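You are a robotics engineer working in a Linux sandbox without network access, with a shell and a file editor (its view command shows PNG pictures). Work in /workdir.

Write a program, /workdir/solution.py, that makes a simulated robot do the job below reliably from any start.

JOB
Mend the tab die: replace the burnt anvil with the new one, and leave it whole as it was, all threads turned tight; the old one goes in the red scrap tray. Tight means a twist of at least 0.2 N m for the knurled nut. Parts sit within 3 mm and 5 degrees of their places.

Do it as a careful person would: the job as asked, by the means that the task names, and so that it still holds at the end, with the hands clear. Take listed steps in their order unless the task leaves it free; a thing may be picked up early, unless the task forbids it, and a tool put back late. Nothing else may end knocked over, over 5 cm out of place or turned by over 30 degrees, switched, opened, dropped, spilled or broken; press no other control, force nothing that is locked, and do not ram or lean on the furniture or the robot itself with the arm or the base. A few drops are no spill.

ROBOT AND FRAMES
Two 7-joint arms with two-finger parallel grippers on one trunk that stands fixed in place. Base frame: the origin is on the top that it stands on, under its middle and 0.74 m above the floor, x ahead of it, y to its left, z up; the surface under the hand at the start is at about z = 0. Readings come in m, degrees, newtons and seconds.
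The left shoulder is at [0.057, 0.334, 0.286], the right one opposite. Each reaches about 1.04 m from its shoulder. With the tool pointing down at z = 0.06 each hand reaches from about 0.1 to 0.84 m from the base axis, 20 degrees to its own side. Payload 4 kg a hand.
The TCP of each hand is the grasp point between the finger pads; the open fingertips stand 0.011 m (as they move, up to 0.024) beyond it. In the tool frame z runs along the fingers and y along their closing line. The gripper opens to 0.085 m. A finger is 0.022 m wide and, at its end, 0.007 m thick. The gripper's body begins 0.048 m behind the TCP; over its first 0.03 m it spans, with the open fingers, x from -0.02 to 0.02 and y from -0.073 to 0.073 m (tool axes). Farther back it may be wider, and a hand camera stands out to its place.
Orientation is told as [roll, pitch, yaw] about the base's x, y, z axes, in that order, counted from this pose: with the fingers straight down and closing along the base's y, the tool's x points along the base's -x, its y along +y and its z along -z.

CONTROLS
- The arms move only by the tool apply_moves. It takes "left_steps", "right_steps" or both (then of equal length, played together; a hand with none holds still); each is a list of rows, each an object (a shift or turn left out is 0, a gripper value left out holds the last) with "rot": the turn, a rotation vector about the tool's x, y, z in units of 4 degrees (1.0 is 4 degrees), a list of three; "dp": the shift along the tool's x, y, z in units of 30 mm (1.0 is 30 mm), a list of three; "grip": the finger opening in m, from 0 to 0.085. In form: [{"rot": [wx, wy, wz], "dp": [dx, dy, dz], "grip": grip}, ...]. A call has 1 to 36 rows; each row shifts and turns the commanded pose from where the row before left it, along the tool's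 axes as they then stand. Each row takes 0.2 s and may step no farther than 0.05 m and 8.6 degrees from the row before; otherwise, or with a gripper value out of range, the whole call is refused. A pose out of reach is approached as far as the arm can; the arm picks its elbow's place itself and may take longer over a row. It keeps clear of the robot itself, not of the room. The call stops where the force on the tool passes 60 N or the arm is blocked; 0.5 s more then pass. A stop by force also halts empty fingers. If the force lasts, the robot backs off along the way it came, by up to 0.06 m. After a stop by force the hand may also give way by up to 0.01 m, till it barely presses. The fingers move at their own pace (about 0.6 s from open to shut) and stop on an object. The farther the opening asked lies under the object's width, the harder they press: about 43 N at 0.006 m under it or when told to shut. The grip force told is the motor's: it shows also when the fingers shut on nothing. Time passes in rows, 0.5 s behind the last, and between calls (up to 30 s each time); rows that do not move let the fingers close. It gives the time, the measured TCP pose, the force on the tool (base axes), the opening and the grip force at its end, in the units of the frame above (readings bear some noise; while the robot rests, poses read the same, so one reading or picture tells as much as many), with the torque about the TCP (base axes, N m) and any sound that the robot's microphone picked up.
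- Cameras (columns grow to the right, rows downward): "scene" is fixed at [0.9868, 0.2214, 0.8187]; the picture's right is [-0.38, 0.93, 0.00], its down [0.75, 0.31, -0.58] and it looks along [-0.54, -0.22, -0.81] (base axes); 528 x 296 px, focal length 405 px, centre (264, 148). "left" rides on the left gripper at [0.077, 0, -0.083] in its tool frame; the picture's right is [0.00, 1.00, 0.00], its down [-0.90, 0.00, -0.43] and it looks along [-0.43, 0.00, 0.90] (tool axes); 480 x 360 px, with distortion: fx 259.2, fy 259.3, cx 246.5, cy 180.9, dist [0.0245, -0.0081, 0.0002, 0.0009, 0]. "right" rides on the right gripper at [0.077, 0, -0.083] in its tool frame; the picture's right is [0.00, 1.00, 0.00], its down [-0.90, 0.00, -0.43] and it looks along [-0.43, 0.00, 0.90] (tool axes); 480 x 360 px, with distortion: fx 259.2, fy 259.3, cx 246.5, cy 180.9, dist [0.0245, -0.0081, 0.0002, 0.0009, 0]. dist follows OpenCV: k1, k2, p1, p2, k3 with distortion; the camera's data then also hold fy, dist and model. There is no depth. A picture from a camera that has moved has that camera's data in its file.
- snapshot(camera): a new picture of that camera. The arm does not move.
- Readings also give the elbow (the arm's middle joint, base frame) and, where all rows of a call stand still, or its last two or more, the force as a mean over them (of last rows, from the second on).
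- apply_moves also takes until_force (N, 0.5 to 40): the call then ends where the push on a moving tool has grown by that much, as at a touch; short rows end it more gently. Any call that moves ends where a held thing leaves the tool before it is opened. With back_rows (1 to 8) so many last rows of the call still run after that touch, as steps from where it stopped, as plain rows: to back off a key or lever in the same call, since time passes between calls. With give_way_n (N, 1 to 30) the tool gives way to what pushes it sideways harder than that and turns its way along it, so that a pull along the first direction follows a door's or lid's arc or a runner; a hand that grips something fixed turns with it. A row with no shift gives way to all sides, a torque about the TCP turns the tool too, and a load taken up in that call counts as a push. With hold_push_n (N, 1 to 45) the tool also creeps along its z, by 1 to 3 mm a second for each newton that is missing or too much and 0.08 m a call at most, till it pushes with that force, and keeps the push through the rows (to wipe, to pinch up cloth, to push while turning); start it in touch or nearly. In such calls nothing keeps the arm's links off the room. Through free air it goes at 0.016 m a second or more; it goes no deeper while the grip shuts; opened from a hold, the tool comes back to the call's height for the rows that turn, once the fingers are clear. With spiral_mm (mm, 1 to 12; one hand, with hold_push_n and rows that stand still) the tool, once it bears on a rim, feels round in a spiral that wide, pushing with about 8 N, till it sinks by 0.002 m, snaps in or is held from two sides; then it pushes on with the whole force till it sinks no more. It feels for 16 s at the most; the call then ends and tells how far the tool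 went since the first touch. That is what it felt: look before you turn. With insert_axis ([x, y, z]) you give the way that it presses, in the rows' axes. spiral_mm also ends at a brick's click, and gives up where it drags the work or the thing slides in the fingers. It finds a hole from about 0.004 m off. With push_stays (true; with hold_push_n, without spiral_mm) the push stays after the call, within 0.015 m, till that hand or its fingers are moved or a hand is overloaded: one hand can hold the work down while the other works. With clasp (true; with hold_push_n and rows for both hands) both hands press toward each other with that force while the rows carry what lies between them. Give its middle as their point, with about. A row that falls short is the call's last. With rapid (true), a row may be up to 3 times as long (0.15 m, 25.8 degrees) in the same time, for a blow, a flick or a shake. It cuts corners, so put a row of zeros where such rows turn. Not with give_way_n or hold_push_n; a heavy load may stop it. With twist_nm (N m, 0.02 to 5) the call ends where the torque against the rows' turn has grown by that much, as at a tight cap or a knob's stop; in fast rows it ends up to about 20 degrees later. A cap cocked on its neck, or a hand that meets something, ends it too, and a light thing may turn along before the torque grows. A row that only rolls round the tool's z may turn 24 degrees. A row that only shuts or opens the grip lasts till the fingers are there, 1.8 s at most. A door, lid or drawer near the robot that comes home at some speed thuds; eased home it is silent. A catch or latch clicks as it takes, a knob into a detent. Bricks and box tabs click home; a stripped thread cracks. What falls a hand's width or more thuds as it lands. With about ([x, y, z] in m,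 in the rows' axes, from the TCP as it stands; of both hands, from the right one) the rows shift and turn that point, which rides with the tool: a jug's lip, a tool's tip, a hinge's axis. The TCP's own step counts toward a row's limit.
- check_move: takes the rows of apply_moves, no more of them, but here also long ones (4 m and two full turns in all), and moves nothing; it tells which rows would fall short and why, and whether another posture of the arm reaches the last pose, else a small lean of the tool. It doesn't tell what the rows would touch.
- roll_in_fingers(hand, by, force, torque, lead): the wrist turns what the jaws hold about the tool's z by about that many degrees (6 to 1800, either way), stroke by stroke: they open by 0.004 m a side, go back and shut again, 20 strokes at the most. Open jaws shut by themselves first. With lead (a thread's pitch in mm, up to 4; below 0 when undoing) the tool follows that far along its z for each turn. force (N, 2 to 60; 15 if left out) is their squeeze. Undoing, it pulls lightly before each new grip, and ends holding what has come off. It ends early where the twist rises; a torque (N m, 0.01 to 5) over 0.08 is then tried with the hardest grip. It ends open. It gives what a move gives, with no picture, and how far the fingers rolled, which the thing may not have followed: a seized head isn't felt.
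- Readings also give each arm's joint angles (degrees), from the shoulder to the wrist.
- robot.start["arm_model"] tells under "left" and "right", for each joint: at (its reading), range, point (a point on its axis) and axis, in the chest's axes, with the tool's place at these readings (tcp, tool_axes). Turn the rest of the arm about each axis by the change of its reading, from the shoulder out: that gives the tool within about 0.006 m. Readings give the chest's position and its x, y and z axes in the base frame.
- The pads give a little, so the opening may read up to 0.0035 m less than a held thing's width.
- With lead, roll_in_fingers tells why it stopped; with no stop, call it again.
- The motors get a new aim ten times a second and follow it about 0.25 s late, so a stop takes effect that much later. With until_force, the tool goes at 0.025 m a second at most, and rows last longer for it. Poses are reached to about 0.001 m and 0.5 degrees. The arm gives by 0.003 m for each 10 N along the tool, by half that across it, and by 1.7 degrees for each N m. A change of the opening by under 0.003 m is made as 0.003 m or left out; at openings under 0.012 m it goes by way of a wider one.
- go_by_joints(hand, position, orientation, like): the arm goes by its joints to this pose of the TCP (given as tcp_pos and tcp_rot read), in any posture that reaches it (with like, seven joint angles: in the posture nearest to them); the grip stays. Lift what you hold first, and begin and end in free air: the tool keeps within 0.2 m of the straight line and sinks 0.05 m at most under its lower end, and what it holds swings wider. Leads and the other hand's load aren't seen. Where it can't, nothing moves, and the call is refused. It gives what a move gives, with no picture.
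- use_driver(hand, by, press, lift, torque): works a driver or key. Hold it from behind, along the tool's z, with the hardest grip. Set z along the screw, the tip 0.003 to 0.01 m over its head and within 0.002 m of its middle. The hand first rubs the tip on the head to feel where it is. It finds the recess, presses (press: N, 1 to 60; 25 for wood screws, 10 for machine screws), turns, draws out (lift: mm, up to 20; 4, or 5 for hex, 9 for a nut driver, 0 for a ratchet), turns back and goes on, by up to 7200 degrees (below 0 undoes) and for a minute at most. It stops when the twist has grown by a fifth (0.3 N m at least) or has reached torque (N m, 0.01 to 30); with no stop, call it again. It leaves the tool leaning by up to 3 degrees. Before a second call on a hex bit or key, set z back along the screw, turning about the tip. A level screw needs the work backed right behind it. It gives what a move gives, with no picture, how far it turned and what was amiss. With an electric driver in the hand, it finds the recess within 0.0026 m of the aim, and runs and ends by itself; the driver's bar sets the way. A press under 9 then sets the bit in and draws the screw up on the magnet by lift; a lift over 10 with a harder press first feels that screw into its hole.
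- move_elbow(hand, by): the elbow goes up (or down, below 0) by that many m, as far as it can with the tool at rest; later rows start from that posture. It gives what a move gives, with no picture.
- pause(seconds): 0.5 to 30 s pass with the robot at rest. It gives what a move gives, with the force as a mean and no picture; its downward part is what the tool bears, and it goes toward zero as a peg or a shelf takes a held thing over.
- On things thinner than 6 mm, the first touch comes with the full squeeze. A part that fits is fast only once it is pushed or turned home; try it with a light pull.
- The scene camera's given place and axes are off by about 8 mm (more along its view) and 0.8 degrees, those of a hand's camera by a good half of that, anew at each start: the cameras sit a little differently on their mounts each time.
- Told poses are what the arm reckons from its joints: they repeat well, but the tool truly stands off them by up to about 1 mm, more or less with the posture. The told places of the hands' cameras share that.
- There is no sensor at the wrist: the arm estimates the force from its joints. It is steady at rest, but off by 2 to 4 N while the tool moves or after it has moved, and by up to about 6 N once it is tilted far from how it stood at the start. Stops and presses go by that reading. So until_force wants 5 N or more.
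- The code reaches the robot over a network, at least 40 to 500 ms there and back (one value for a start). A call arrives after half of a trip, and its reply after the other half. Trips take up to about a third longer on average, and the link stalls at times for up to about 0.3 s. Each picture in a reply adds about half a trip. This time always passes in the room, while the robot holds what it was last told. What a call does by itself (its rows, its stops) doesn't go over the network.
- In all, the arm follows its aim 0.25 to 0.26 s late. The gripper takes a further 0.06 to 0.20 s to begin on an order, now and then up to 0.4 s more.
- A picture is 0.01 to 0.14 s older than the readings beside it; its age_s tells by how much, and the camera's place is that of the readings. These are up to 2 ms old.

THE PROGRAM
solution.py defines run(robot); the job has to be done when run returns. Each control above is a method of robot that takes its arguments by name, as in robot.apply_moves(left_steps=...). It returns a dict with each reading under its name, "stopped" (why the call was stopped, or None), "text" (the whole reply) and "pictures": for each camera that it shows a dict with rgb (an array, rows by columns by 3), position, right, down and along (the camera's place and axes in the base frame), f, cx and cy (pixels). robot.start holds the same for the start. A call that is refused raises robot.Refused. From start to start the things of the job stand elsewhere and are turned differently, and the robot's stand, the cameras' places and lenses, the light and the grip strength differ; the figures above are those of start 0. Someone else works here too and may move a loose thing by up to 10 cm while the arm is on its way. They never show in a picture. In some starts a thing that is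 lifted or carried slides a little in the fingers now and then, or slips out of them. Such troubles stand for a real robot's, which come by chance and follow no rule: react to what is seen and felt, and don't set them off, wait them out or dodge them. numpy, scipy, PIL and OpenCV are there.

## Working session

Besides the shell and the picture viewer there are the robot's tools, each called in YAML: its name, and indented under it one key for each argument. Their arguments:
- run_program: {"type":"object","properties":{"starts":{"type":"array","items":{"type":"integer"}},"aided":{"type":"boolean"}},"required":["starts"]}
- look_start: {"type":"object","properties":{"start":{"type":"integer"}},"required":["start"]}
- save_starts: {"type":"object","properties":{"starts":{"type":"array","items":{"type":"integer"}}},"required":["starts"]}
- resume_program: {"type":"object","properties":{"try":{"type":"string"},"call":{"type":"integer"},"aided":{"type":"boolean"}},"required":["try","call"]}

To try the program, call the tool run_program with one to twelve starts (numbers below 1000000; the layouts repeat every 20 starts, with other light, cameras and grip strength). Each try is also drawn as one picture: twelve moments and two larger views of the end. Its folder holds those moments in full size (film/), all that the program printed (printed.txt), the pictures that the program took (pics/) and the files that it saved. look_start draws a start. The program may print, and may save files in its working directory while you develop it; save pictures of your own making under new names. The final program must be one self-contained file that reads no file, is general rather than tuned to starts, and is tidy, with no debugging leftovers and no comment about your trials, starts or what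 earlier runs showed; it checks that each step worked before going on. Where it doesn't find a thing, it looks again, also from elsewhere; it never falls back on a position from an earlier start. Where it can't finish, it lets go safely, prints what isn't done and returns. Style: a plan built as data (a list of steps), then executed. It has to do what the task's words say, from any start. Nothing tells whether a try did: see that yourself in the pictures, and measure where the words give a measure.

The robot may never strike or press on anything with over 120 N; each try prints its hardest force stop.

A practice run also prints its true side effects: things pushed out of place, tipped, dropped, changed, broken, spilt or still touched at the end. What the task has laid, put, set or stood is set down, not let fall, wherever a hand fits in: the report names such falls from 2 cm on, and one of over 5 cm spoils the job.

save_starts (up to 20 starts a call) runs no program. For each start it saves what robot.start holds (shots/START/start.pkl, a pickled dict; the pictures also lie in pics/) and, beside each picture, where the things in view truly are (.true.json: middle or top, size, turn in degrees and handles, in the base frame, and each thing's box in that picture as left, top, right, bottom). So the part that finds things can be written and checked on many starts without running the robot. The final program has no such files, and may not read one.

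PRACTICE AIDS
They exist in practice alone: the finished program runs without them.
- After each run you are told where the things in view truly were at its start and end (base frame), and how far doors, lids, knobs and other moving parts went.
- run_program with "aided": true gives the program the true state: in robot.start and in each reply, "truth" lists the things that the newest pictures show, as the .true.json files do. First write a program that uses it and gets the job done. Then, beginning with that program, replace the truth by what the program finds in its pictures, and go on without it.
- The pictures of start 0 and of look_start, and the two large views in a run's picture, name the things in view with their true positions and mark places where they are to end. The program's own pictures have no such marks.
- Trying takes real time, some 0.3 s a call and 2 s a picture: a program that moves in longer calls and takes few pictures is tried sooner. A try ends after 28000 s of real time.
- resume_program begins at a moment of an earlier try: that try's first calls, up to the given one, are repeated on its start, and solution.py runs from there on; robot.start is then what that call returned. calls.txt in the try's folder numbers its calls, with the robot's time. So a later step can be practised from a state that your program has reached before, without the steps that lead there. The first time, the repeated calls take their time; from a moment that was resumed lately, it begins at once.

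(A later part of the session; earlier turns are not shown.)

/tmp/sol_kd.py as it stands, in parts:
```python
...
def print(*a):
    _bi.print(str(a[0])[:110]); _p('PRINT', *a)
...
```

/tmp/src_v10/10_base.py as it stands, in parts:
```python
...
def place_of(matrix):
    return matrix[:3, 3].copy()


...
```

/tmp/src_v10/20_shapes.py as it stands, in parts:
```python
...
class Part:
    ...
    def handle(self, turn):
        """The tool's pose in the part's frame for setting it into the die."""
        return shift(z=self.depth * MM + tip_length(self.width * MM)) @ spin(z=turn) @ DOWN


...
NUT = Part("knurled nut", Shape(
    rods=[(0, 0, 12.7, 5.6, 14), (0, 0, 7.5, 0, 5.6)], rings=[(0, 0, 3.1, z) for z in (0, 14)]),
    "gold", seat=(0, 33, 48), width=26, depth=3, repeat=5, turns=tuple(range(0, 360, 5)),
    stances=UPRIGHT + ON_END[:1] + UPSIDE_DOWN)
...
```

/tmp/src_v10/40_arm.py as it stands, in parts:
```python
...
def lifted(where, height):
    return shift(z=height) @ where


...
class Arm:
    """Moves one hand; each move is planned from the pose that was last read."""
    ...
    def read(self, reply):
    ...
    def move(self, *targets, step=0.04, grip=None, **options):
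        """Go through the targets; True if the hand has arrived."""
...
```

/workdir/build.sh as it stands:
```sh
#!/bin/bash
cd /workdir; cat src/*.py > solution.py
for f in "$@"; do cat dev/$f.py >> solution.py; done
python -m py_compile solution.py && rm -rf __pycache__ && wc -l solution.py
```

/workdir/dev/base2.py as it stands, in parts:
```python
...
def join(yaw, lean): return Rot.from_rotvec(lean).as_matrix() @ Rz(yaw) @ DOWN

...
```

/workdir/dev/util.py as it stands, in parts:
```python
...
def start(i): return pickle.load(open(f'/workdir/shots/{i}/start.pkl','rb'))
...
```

run_program:
  starts: [3010,3011,3012,3013,3014,3015,3016,3017,3018,3019,3023,3024]

```text
start 3010: the program ran to its end; ended at 1003 s after 307 calls; force stops 0; side effects: none; picture: runs/049_start3010/film.png
truly, at the start (base frame, m): new anvil middle [0.713, 0.061, 0.01], turned -27.0 degrees; keeper plate middle [0.6, 0.041, 0.044], turned -180.0 degrees; upper die shoe middle [0.6, 0.013, 0.073], turned -180.0 degrees; knurled nut middle [0.6, 0.058, 0.055], turned -180.0 degrees; stop bar middle [0.6, 0.007, 0.096], turned 180.0 degrees; red scrap tray top [0.815, -0.03, 0.004], turned -177.0 degrees; die leaflet middle [0.506, -0.271, 0.133], turned 177.0 degrees; anvil holder middle [0.45, -0.065, 0.005], turned 180.0 degrees
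truly, at the end (base frame, m): keeper plate middle [0.601, 0.04, 0.044], turned -180.0 degrees; upper die shoe middle [0.6, 0.013, 0.073], turned 180.0 degrees; knurled nut middle [0.6, 0.058, 0.055], turned -70.0 degrees; stop bar middle [0.6, 0.007, 0.096], turned 180.0 degrees; burnt anvil middle [0.817, -0.032, 0.018], turned 117.0 degrees; red scrap tray top [0.815, -0.03, 0.004], turned -177.0 degrees; anvil holder middle [0.45, -0.065, 0.005], turned 180.0 degrees; scrap tray middle [0.815, -0.03, 0.015], turned -177.0 degrees; die leaflet middle [0.506, -0.271, 0.133], turned 177.0 degrees
take off the upper shoe: the upper shoe slipped out of the fingers
The die is mended.

start 3011: the program ran to its end; ended at 819 s after 263 calls; force stops 0; side effects: none; picture: runs/049_start3011/film.png
truly, at the start (base frame, m): new anvil middle [0.569, 0.234, 0.014], turned -105.0 degrees; keeper plate middle [0.6, 0.091, 0.044], turned -180.0 degrees; upper die shoe middle [0.6, 0.063, 0.073], turned -180.0 degrees; knurled nut middle [0.6, 0.108, 0.055], turned -180.0 degrees; stop bar middle [0.6, 0.057, 0.096], turned 180.0 degrees; red scrap tray top [0.815, 0.02, 0.004], turned -177.0 degrees; die leaflet middle [0.551, -0.233, 0.133], turned -163.0 degrees; anvil holder middle [0.45, -0.015, 0.005], turned 180.0 degrees
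truly, at the end (base frame, m): keeper plate middle [0.601, 0.09, 0.044], turned -180.0 degrees; upper die shoe middle [0.6, 0.063, 0.073], turned 180.0 degrees; knurled nut middle [0.6, 0.108, 0.055], turned -87.0 degrees; stop bar middle [0.6, 0.057, 0.096], turned 180.0 degrees; burnt anvil middle [0.819, 0.018, 0.018], turned -168.0 degrees; red scrap tray top [0.815, 0.02, 0.004], turned -177.0 degrees; anvil holder middle [0.45, -0.015, 0.005], turned 180.0 degrees; scrap tray middle [0.815, 0.02, 0.015], turned -177.0 degrees; die leaflet middle [0.551, -0.233, 0.133], turned -163.0 degrees
The die is mended.

start 3012: the program ran to its end; ended at 901 s after 278 calls; force stops 0; side effects: none; picture: runs/049_start3012/film.png
truly, at the start (base frame, m): anvil middle [0.511, 0.025, 0.038], turned -180.0 degrees; new anvil middle [0.413, -0.051, 0.014], turned -46.0 degrees; keeper plate middle [0.5, 0.041, 0.044], turned -180.0 degrees; upper die shoe middle [0.5, 0.013, 0.073], turned -180.0 degrees; knurled nut middle [0.5, 0.058, 0.055], turned -180.0 degrees; stop bar middle [0.5, 0.007, 0.096], turned 180.0 degrees; burnt anvil middle [0.489, 0.025, 0.038], turned -180.0 degrees; red scrap tray top [0.537, -0.079, 0.004], turned -170.0 degrees; die leaflet middle [0.407, -0.267, 0.133], turned -176.0 degrees; anvil holder middle [0.35, -0.065, 0.005], turned 180.0 degrees; scrap tray middle [0.537, -0.079, 0.015], turned -170.0 degrees
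truly, at the end (base frame, m): keeper plate middle [0.5, 0.04, 0.044], turned 180.0 degrees; upper die shoe middle [0.5, 0.013, 0.073], turned 180.0 degrees; knurled nut middle [0.5, 0.058, 0.055], turned -64.0 degrees; stop bar middle [0.5, 0.007, 0.096], turned 180.0 degrees; burnt anvil middle [0.536, -0.079, 0.018], turned 139.0 degrees; red scrap tray top [0.537, -0.079, 0.004], turned -170.0 degrees; scrap tray middle [0.537, -0.079, 0.015], turned -170.0 degrees; anvil holder middle [0.35, -0.065, 0.005], turned 180.0 degrees; die leaflet middle [0.407, -0.267, 0.133], turned -176.0 degrees
The die is mended.

start 3013: the program ran to its end; ended at 860 s after 263 calls; force stops 0; side effects: none; picture: runs/049_start3013/film.png
truly, at the start (base frame, m): anvil middle [0.485, 0.379, 0.038], turned -135.0 degrees; new anvil middle [0.519, 0.304, 0.014], turned 6.0 degrees; keeper plate middle [0.466, 0.382, 0.044], turned -135.0 degrees; upper die shoe middle [0.486, 0.363, 0.073], turned -135.0 degrees; knurled nut middle [0.454, 0.394, 0.055], turned -135.0 degrees; stop bar middle [0.49, 0.358, 0.096], turned -135.0 degrees; burnt anvil middle [0.47, 0.364, 0.038], turned -135.0 degrees; red scrap tray top [0.668, 0.484, 0.004], turned -132.0 degrees; anvil holder middle [0.435, 0.201, 0.005], turned -135.0 degrees; scrap tray middle [0.668, 0.484, 0.015], turned -132.0 degrees
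truly, at the end (base frame, m): keeper plate middle [0.467, 0.382, 0.044], turned -135.0 degrees; upper die shoe middle [0.486, 0.363, 0.073], turned -135.0 degrees; knurled nut middle [0.454, 0.394, 0.055], turned -30.0 degrees; stop bar middle [0.49, 0.358, 0.096], turned -135.0 degrees; burnt anvil middle [0.667, 0.483, 0.018], turned -167.0 degrees; red scrap tray top [0.668, 0.484, 0.004], turned -132.0 degrees; anvil holder middle [0.435, 0.201, 0.005], turned -135.0 degrees; scrap tray middle [0.668, 0.484, 0.015], turned -132.0 degrees; die leaflet middle [0.753, 0.211, 0.133], turned -142.0 degrees
The die is mended.

start 3014: the program ran to its end; ended at 983 s after 309 calls; force stops 0; side effects: none; picture: runs/049_start3014/film.png
truly, at the start (base frame, m): new anvil middle [0.43, 0.149, 0.014], turned -94.0 degrees; keeper plate middle [0.55, 0.041, 0.044], turned -180.0 degrees; upper die shoe middle [0.55, 0.013, 0.073], turned -180.0 degrees; knurled nut middle [0.55, 0.058, 0.055], turned -180.0 degrees; stop bar middle [0.55, 0.007, 0.096], turned 180.0 degrees; red scrap tray top [0.765, -0.03, 0.004], turned -177.0 degrees; die leaflet middle [0.638, -0.211, 0.133], turned -179.0 degrees; anvil holder middle [0.4, -0.065, 0.005], turned 180.0 degrees
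truly, at the end (base frame, m): keeper plate middle [0.551, 0.04, 0.044], turned -180.0 degrees; upper die shoe middle [0.55, 0.013, 0.073], turned -180.0 degrees; knurled nut middle [0.55, 0.058, 0.055], turned -77.0 degrees; stop bar middle [0.55, 0.007, 0.096], turned 180.0 degrees; burnt anvil middle [0.768, -0.031, 0.018], turned -173.0 degrees; red scrap tray top [0.765, -0.03, 0.004], turned -177.0 degrees; die leaflet middle [0.638, -0.211, 0.133], turned -179.0 degrees; anvil holder middle [0.4, -0.065, 0.005], turned 180.0 degrees; scrap tray middle [0.765, -0.03, 0.015], turned -177.0 degrees
put the burnt anvil in the scrap tray: the burnt anvil slipped out of the fingers
press the stop bar home: the stop bar slipped out of the fingers
The die is mended.

start 3015: the program ran to its end; ended at 803 s after 264 calls; force stops 0; side effects: none; picture: runs/049_start3015/film.png
truly, at the start (base frame, m): new anvil middle [0.573, -0.071, 0.014], turned -10.0 degrees; keeper plate middle [0.6, 0.041, 0.044], turned -180.0 degrees; upper die shoe middle [0.6, 0.013, 0.073], turned -180.0 degrees; knurled nut middle [0.6, 0.058, 0.055], turned -180.0 degrees; stop bar middle [0.6, 0.007, 0.096], turned 180.0 degrees; red scrap tray top [0.815, -0.03, 0.004], turned -177.0 degrees; anvil holder middle [0.45, -0.065, 0.005], turned 180.0 degrees; die leaflet middle [0.613, -0.325, 0.133], turned -178.0 degrees
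truly, at the end (base frame, m): keeper plate middle [0.6, 0.04, 0.044], turned 180.0 degrees; upper die shoe middle [0.6, 0.013, 0.073], turned 180.0 degrees; knurled nut middle [0.6, 0.058, 0.055], turned -46.0 degrees; stop bar middle [0.6, 0.007, 0.096], turned 180.0 degrees; burnt anvil middle [0.82, -0.034, 0.018], turned 123.0 degrees; red scrap tray top [0.815, -0.03, 0.004], turned -177.0 degrees; anvil holder middle [0.45, -0.065, 0.005], turned 180.0 degrees; scrap tray middle [0.815, -0.03, 0.015], turned -177.0 degrees; die leaflet middle [0.613, -0.325, 0.133], turned -178.0 degrees
The die is mended.

start 3016: the program ran to its end; ended at 1541 s after 342 calls; force stops 0; side effects: none; picture: runs/049_start3016/film.png
truly, at the start (base frame, m): anvil middle [0.561, 0.025, 0.038], turned -180.0 degrees; new anvil middle [0.45, -0.146, 0.014], turned -9.0 degrees; keeper plate middle [0.55, 0.041, 0.044], turned -180.0 degrees; upper die shoe middle [0.55, 0.013, 0.073], turned -180.0 degrees; knurled nut middle [0.55, 0.058, 0.055], turned -180.0 degrees; stop bar middle [0.55, 0.007, 0.096], turned 180.0 degrees; burnt anvil middle [0.539, 0.025, 0.038], turned -180.0 degrees; red scrap tray top [0.765, -0.03, 0.004], turned -177.0 degrees; die leaflet middle [0.598, -0.332, 0.133], turned -173.0 degrees; anvil holder middle [0.4, -0.065, 0.005], turned 180.0 degrees
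truly, at the end (base frame, m): keeper plate middle [0.551, 0.04, 0.044], turned 180.0 degrees; upper die shoe middle [0.55, 0.013, 0.073], turned -180.0 degrees; knurled nut middle [0.55, 0.058, 0.055], turned -72.0 degrees; stop bar middle [0.55, 0.007, 0.096], turned -180.0 degrees; burnt anvil middle [0.768, -0.032, 0.018], turned -173.0 degrees; red scrap tray top [0.765, -0.03, 0.004], turned -177.0 degrees; anvil holder middle [0.4, -0.065, 0.005], turned 180.0 degrees; scrap tray middle [0.765, -0.03, 0.015], turned -177.0 degrees; die leaflet middle [0.598, -0.332, 0.133], turned -173.0 degrees
turn the knurled nut tight: the nut turns without end
The die is mended.

start 3017: the program ran to its end; ended at 1147 s after 356 calls; force stops 0; side effects: none; picture: runs/049_start3017/film.png
truly, at the start (base frame, m): anvil middle [0.511, 0.025, 0.038], turned -180.0 degrees; new anvil middle [0.428, -0.167, 0.014], turned -157.0 degrees; keeper plate middle [0.5, 0.041, 0.044], turned -180.0 degrees; upper die shoe middle [0.5, 0.013, 0.073], turned -180.0 degrees; knurled nut middle [0.5, 0.058, 0.055], turned -180.0 degrees; stop bar middle [0.5, 0.007, 0.096], turned 180.0 degrees; burnt anvil middle [0.489, 0.025, 0.038], turned -180.0 degrees; red scrap tray top [0.501, 0.134, 0.004], turned 165.0 degrees; scrap tray middle [0.501, 0.134, 0.015], turned 165.0 degrees; anvil holder middle [0.35, -0.065, 0.005], turned 180.0 degrees; die leaflet middle [0.531, -0.347, 0.133], turned 179.0 degrees
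truly, at the end (base frame, m): keeper plate middle [0.501, 0.04, 0.044], turned -180.0 degrees; upper die shoe middle [0.5, 0.013, 0.073], turned 180.0 degrees; knurled nut middle [0.5, 0.058, 0.055], turned 92.0 degrees; stop bar middle [0.5, 0.007, 0.096], turned -180.0 degrees; burnt anvil middle [0.498, 0.132, 0.018], turned 155.0 degrees; red scrap tray top [0.501, 0.134, 0.004], turned 165.0 degrees; scrap tray middle [0.501, 0.134, 0.015], turned 165.0 degrees; anvil holder middle [0.35, -0.065, 0.005], turned 180.0 degrees; die leaflet middle [0.531, -0.347, 0.133], turned 179.0 degrees
take off the stop bar: the stop bar slipped out of the fingers
undo the knurled nut: the knurled nut slipped out of the fingers
The die is mended.

start 3018: the program ran to its end; ended at 906 s after 263 calls; force stops 0; side effects: none; picture: runs/049_start3018/film.png
truly, at the start (base frame, m): anvil middle [0.561, 0.075, 0.038], turned -180.0 degrees; new anvil middle [0.598, -0.016, 0.014], turned 39.0 degrees; keeper plate middle [0.55, 0.091, 0.044], turned -180.0 degrees; upper die shoe middle [0.55, 0.063, 0.073], turned -180.0 degrees; knurled nut middle [0.55, 0.108, 0.055], turned -180.0 degrees; stop bar middle [0.55, 0.057, 0.096], turned 180.0 degrees; burnt anvil middle [0.539, 0.075, 0.038], turned -180.0 degrees; red scrap tray top [0.765, 0.02, 0.004], turned -177.0 degrees; die leaflet middle [0.448, -0.24, 0.133], turned 177.0 degrees; anvil holder middle [0.4, -0.015, 0.005], turned 180.0 degrees
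truly, at the end (base frame, m): keeper plate middle [0.55, 0.09, 0.044], turned 179.0 degrees; upper die shoe middle [0.55, 0.063, 0.073], turned 180.0 degrees; knurled nut middle [0.55, 0.108, 0.055], turned -76.0 degrees; stop bar middle [0.55, 0.057, 0.096], turned 180.0 degrees; burnt anvil middle [0.767, 0.017, 0.018], turned 155.0 degrees; red scrap tray top [0.765, 0.02, 0.004], turned -177.0 degrees; anvil holder middle [0.4, -0.015, 0.005], turned 180.0 degrees; scrap tray middle [0.765, 0.02, 0.015], turned -177.0 degrees; die leaflet middle [0.448, -0.24, 0.133], turned 177.0 degrees
The die is mended.

start 3019: the program ran to its end; ended at 849 s after 263 calls; force stops 0; side effects: none; picture: runs/049_start3019/film.png
truly, at the start (base frame, m): anvil middle [0.611, 0.025, 0.038], turned -180.0 degrees; new anvil middle [0.464, 0.024, 0.014], turned -138.0 degrees; keeper plate middle [0.6, 0.041, 0.044], turned -180.0 degrees; upper die shoe middle [0.6, 0.013, 0.073], turned -180.0 degrees; knurled nut middle [0.6, 0.058, 0.055], turned -180.0 degrees; stop bar middle [0.6, 0.007, 0.096], turned 180.0 degrees; burnt anvil middle [0.589, 0.025, 0.038], turned -180.0 degrees; red scrap tray top [0.604, 0.151, 0.004], turned -40.0 degrees; anvil holder middle [0.45, -0.065, 0.005], turned 180.0 degrees; scrap tray middle [0.604, 0.151, 0.015], turned -40.0 degrees; die leaflet middle [0.682, -0.266, 0.133], turned 170.0 degrees
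truly, at the end (base frame, m): keeper plate middle [0.601, 0.041, 0.044], turned 180.0 degrees; upper die shoe middle [0.6, 0.013, 0.073], turned 180.0 degrees; knurled nut middle [0.6, 0.058, 0.055], turned -85.0 degrees; stop bar middle [0.6, 0.007, 0.096], turned 180.0 degrees; burnt anvil middle [0.606, 0.15, 0.018], turned 162.0 degrees; red scrap tray top [0.604, 0.151, 0.004], turned -40.0 degrees; scrap tray middle [0.604, 0.151, 0.015], turned -40.0 degrees; anvil holder middle [0.45, -0.065, 0.005], turned 180.0 degrees; die leaflet middle [0.682, -0.266, 0.133], turned 170.0 degrees
The die is mended.

start 3023: the program ran to its end; ended at 819 s after 281 calls; force stops 0; side effects: none; picture: runs/049_start3023/film.png
truly, at the start (base frame, m): new anvil middle [0.474, -0.117, 0.014], turned 171.0 degrees; keeper plate middle [0.55, 0.091, 0.044], turned -180.0 degrees; upper die shoe middle [0.55, 0.063, 0.073], turned -180.0 degrees; knurled nut middle [0.55, 0.108, 0.055], turned -180.0 degrees; stop bar middle [0.55, 0.057, 0.096], turned 180.0 degrees; red scrap tray top [0.765, 0.02, 0.004], turned -177.0 degrees; anvil holder middle [0.4, -0.015, 0.005], turned 180.0 degrees; die leaflet middle [0.524, -0.276, 0.133], turned 174.0 degrees
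truly, at the end (base frame, m): keeper plate middle [0.55, 0.09, 0.044], turned -180.0 degrees; upper die shoe middle [0.55, 0.063, 0.073], turned -180.0 degrees; knurled nut middle [0.55, 0.108, 0.055], turned -74.0 degrees; stop bar middle [0.55, 0.057, 0.096], turned 180.0 degrees; burnt anvil middle [0.768, 0.02, 0.018], turned 155.0 degrees; red scrap tray top [0.765, 0.02, 0.004], turned -177.0 degrees; anvil holder middle [0.4, -0.015, 0.005], turned 180.0 degrees; scrap tray middle [0.765, 0.02, 0.015], turned -177.0 degrees; die leaflet middle [0.524, -0.276, 0.133], turned 174.0 degrees
take off the keeper plate: the keeper plate slipped out of the fingers
The die is mended.

start 3024: the program ran to its end; ended at 925 s after 278 calls; force stops 0; side effects: none; picture: runs/049_start3024/film.png
truly, at the start (base frame, m): anvil middle [0.511, 0.025, 0.038], turned -180.0 degrees; new anvil middle [0.42, -0.092, 0.007], turned 163.0 degrees; keeper plate middle [0.5, 0.041, 0.044], turned -180.0 degrees; upper die shoe middle [0.5, 0.013, 0.073], turned -180.0 degrees; knurled nut middle [0.5, 0.058, 0.055], turned -180.0 degrees; stop bar middle [0.5, 0.007, 0.096], turned 180.0 degrees; burnt anvil middle [0.489, 0.025, 0.038], turned -180.0 degrees; red scrap tray top [0.715, -0.03, 0.004], turned -177.0 degrees; die leaflet middle [0.51, -0.277, 0.133], turned 179.0 degrees; anvil holder middle [0.467, -0.128, 0.005], turned 168.0 degrees; scrap tray middle [0.715, -0.03, 0.015], turned -177.0 degrees
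truly, at the end (base frame, m): keeper plate middle [0.501, 0.04, 0.044], turned -180.0 degrees; upper die shoe middle [0.5, 0.013, 0.073], turned 180.0 degrees; knurled nut middle [0.5, 0.058, 0.055], turned -57.0 degrees; stop bar middle [0.5, 0.007, 0.096], turned 180.0 degrees; burnt anvil middle [0.706, -0.024, 0.018], turned 116.0 degrees; red scrap tray top [0.715, -0.03, 0.004], turned -177.0 degrees; anvil holder middle [0.467, -0.128, 0.005], turned 168.0 degrees; scrap tray middle [0.715, -0.03, 0.015], turned -177.0 degrees; die leaflet middle [0.51, -0.277, 0.133], turned 179.0 degrees
The die is mended.
```

```bash
cd /workdir && ls runs/049_start3016; grep -n "roll_in" runs/049_start3016/calls.txt | cut -c1-260 | awk 'NR>9' | head -60; echo; grep -n "roll_in" runs/049_start3017/calls.txt | cut -c1-200 | tail -4
```

```text
calls.txt
film
film.png
pics
printed.txt
solution.py
84:84 331.9 s roll_in_fingers
192:192 566.2 s roll_in_fingers
194:194 583.8 s roll_in_fingers
196:196 601.4 s roll_in_fingers
198:198 619.0 s roll_in_fingers
200:200 636.2 s roll_in_fingers
202:202 653.8 s roll_in_fingers
204:204 671.3 s roll_in_fingers
206:206 688.9 s roll_in_fingers
208:208 706.5 s roll_in_fingers
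210:210 735.9 s roll_in_fingers
212:212 753.7 s roll_in_fingers
214:214 782.4 s roll_in_fingers
216:216 801.3 s roll_in_fingers
218:218 819.8 s roll_in_fingers
220:220 846.9 s roll_in_fingers
222:222 874.1 s roll_in_fingers
236:236 927.0 s roll_in_fingers
238:238 954.8 s roll_in_fingers
240:240 982.4 s roll_in_fingers
242:242 1002.6 s roll_in_fingers
244:244 1023.0 s roll_in_fingers
246:246 1043.0 s roll_in_fingers
248:248 1063.2 s roll_in_fingers
250:250 1083.3 s roll_in_fingers
252:252 1103.3 s roll_in_fingers
254:254 1123.6 s roll_in_fingers
256:256 1143.7 s roll_in_fingers
258:258 1161.6 s roll_in_fingers
267:267 1200.2 s roll_in_fingers
269:269 1217.9 s roll_in_fingers
271:271 1235.4 s roll_in_fingers
273:273 1253.3 s roll_in_fingers
275:275 1270.8 s roll_in_fingers
277:277 1288.4 s roll_in_fingers
279:279 1306.0 s roll_in_fingers
281:281 1323.5 s roll_in_fingers
283:283 1341.5 s roll_in_fingers
285:285 1371.3 s roll_in_fingers
287:287 1400.2 s roll_in_fingers
289:289 1420.2 s roll_in_fingers

297:297 960.5 s roll_in_fingers
299:299 988.2 s roll_in_fingers
301:301 1017.1 s roll_in_fingers
303:303 1035.9 s roll_in_fingers
```

View /workdir/runs/049_start3016/film.png

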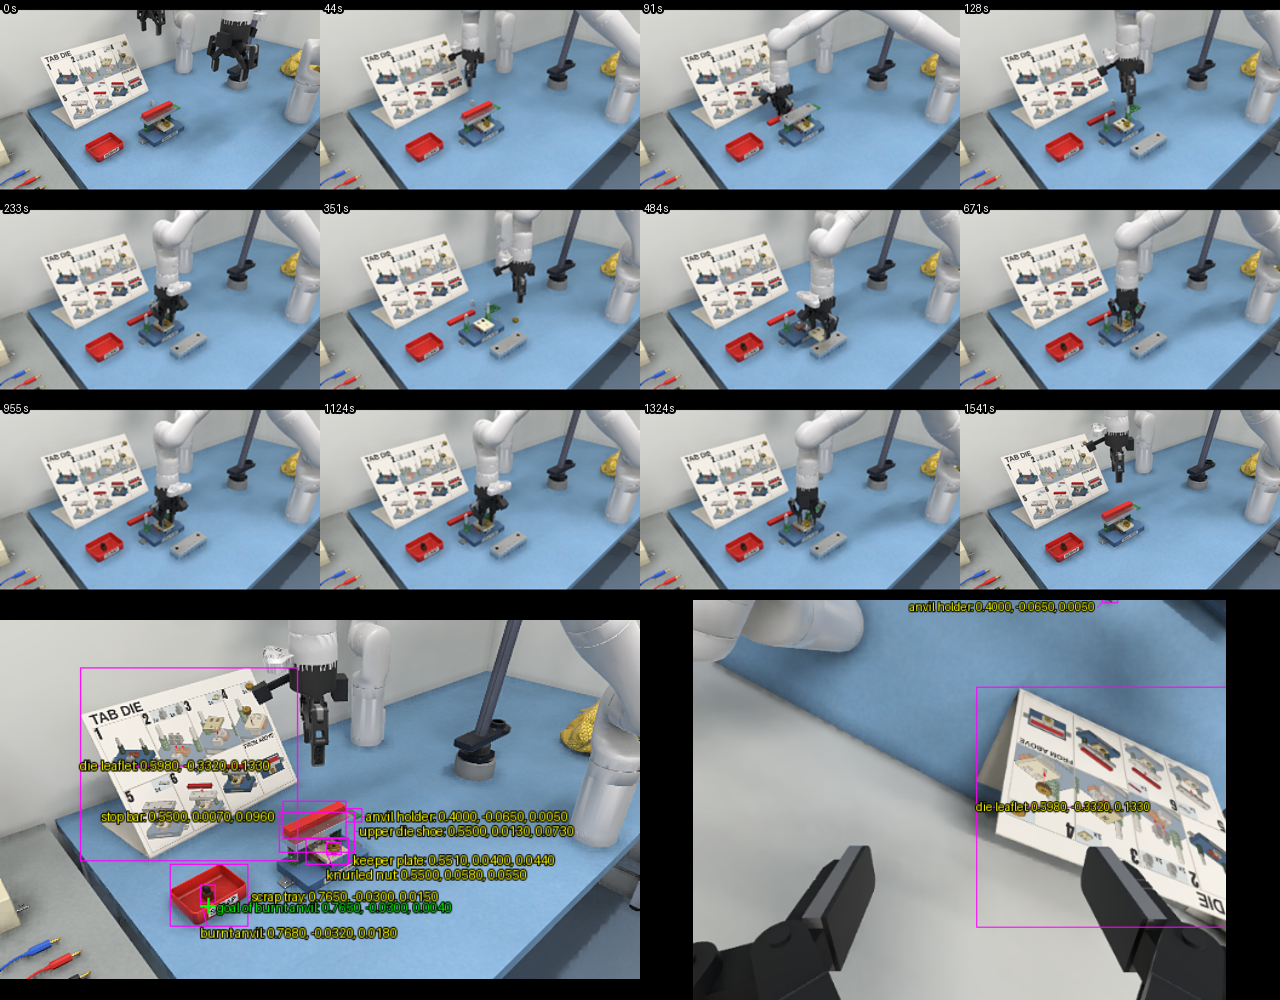

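```bash
cd /workdir && cat > dev/n2.py <<'EOF'

def run(robot):
    arm = Arm.__new__(Arm); arm.robot, arm.side, arm.sign = robot, 'left', 1
    arm.shoulder = np.array([0.057, 0.334, 0.286]); arm.heard, arm.offset, arm.offsets = '', np.zeros(3), []
    arm.read(robot.start); first = arm.tool.copy(); low = 0.048 + place_of(NUT.handle(0))[2]
    print('start', place_of(first).round(4), 'low', low)
    for i in range(8):
        r = robot.roll_in_fingers(hand='left', by=230, lead=1.0, force=20, torque=0.45); arm.read(r)
        print(i, arm.reading.round(4), r['left_wrist_force'], arm.gap, '|', arm.stop, '|', [l for l in r['text'].splitlines() if 'roll' in l or 'heard' in l][:2])
        if 'torque asked' in arm.stop: break
        arm.move(lifted(first, max(arm.tool[2, 3], low) - first[2, 3]))
EOF
./build.sh n2
```

```text
1813 solution.py
```

resume_program:
  try: "049_start3016"
  call: 207
  aided: true

```text
start 3016: the program ran to its end; ended at 776 s after 7 calls; force stops 0; side effects: none; picture: runs/050_start3016/film.png
truly, at the start (base frame, m): anvil middle [0.561, 0.025, 0.038], turned -180.0 degrees; new anvil middle [0.45, -0.146, 0.014], turned -9.0 degrees; keeper plate middle [0.55, 0.041, 0.044], turned -180.0 degrees; upper die shoe middle [0.55, 0.013, 0.073], turned -180.0 degrees; knurled nut middle [0.55, 0.058, 0.055], turned -180.0 degrees; stop bar middle [0.55, 0.007, 0.096], turned 180.0 degrees; burnt anvil middle [0.539, 0.025, 0.038], turned -180.0 degrees; red scrap tray top [0.765, -0.03, 0.004], turned -177.0 degrees; die leaflet middle [0.598, -0.332, 0.133], turned -173.0 degrees; anvil holder middle [0.4, -0.065, 0.005], turned 180.0 degrees
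truly, at the end (base frame, m): anvil middle [0.561, 0.025, 0.038], turned -180.0 degrees; keeper plate middle [0.551, 0.04, 0.044], turned 180.0 degrees; upper die shoe middle [0.536, 0.159, 0.013], turned 179.0 degrees; knurled nut middle [0.55, 0.058, 0.055], turned -73.0 degrees; stop bar middle [0.551, -0.096, 0.007], turned 180.0 degrees; burnt anvil middle [0.768, -0.032, 0.018], turned -173.0 degrees; red scrap tray top [0.765, -0.03, 0.004], turned -177.0 degrees; anvil holder middle [0.4, -0.065, 0.005], turned 180.0 degrees; scrap tray middle [0.765, -0.03, 0.015], turned -177.0 degrees; die leaflet middle [0.598, -0.332, 0.133], turned -173.0 degrees
start [0.5494 0.0581 0.0754] low 0.07440835555555556
0 [0.5503 0.0583 0.0746] [0.4, -1.8, 0.9] 0.0384 |  | ['fingers rolled: 230.0']
1 [0.5506 0.0578 0.0748] [-1.1, -1.8, 2.9] 0.0388 |  | ['fingers rolled: 230.0']
2 [0.5509 0.0585 0.0738] [0.4, -0.2, 0.9] 0.038 |  | ['fingers rolled: 230.0']
3 [0.5502 0.0577 0.0724] [-1.7, -1.3, 2.0] 0.038 | the twist at the wrist rose to the torque asked for | ['fingers rolled: 52.0']
```

```bash
cd /workdir && cat > dev/n2.py <<'EOF'

def run(robot):
    print(' | '.join(l for l in robot.start['text'].splitlines() if not l.startswith(('right', 'chest', 'left_elbow'))))
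EOF
./build.sh n2
```

```text
1805 solution.py
```

resume_program:
  try: "049_start3016"
  call: 216
  aided: true

```text
start 3016: the program ran to its end; ended at 801 s after 0 calls; force stops 0; side effects: none; picture: runs/051_start3016/film.png
truly, at the start (base frame, m): anvil middle [0.561, 0.025, 0.038], turned -180.0 degrees; new anvil middle [0.45, -0.146, 0.014], turned -9.0 degrees; keeper plate middle [0.55, 0.041, 0.044], turned -180.0 degrees; upper die shoe middle [0.55, 0.013, 0.073], turned -180.0 degrees; knurled nut middle [0.55, 0.058, 0.055], turned -180.0 degrees; stop bar middle [0.55, 0.007, 0.096], turned 180.0 degrees; burnt anvil middle [0.539, 0.025, 0.038], turned -180.0 degrees; red scrap tray top [0.765, -0.03, 0.004], turned -177.0 degrees; die leaflet middle [0.598, -0.332, 0.133], turned -173.0 degrees; anvil holder middle [0.4, -0.065, 0.005], turned 180.0 degrees
truly, at the end (base frame, m): anvil middle [0.561, 0.025, 0.038], turned 180.0 degrees; new anvil middle [0.539, 0.025, 0.038], turned 0.0 degrees; keeper plate middle [0.551, 0.04, 0.044], turned 180.0 degrees; upper die shoe middle [0.536, 0.159, 0.013], turned 179.0 degrees; knurled nut middle [0.55, 0.058, 0.055], turned -76.0 degrees; stop bar middle [0.551, -0.096, 0.007], turned 180.0 degrees; burnt anvil middle [0.768, -0.032, 0.018], turned -173.0 degrees; red scrap tray top [0.765, -0.03, 0.004], turned -177.0 degrees; anvil holder middle [0.4, -0.065, 0.005], turned 180.0 degrees; scrap tray middle [0.765, -0.03, 0.015], turned -177.0 degrees; die leaflet middle [0.598, -0.332, 0.133], turned -173.0 degrees
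time: 801.3 | left_tcp_pos: [0.5493, 0.0562, 0.0738] | left_tcp_rot: [0.1, 0.0, 35.8] | left_wrist_force: [-1.0, -0.7, 0.4] | left_mean force: [-1.3, -0.16, -0.13] | left_moment: [-0.04, -0.23, 0.05] | left_finger_gap: 0.0384 | left_grasp_force: 0.0 | left_joint angles: [11.5, 52.5, -34.0, 78.5, 31.4, 58.6, 92.7] | fingers rolled: 230.0 | strokes: 2
```

```bash
cd /workdir && ./build.sh && cmp solution.py /tmp/solution_v10.py && echo same && ls runs/049_start3014/film && python - <<'EOF'
import cv2, numpy as np, glob
ims=[]
for s in (3010,3011,3012,3013,3014,3015,3016,3017,3018,3019,3023,3024):
    p=sorted(glob.glob(f'/workdir/runs/049_start{s}/pics/*_left.png'))[-1]
    im=cv2.imread(p)[::-1,::-1].copy()[60:330,60:420]
    cv2.putText(im,str(s),(5,18),0,0.6,(0,255,255),2); ims.append(im)
cv2.imwrite('/workdir/v/a.png',np.vstack([np.hstack(ims[i:i+4]) for i in range(0,12,4)]))
EOF
```

```text
1802 solution.py
same
00_0s.png
01_26s.png
02_70s.png
03_95s.png
04_123s.png
05_217s.png
06_299s.png
07_418s.png
08_519s.png
09_647s.png
10_911s.png
11_983s.png
```

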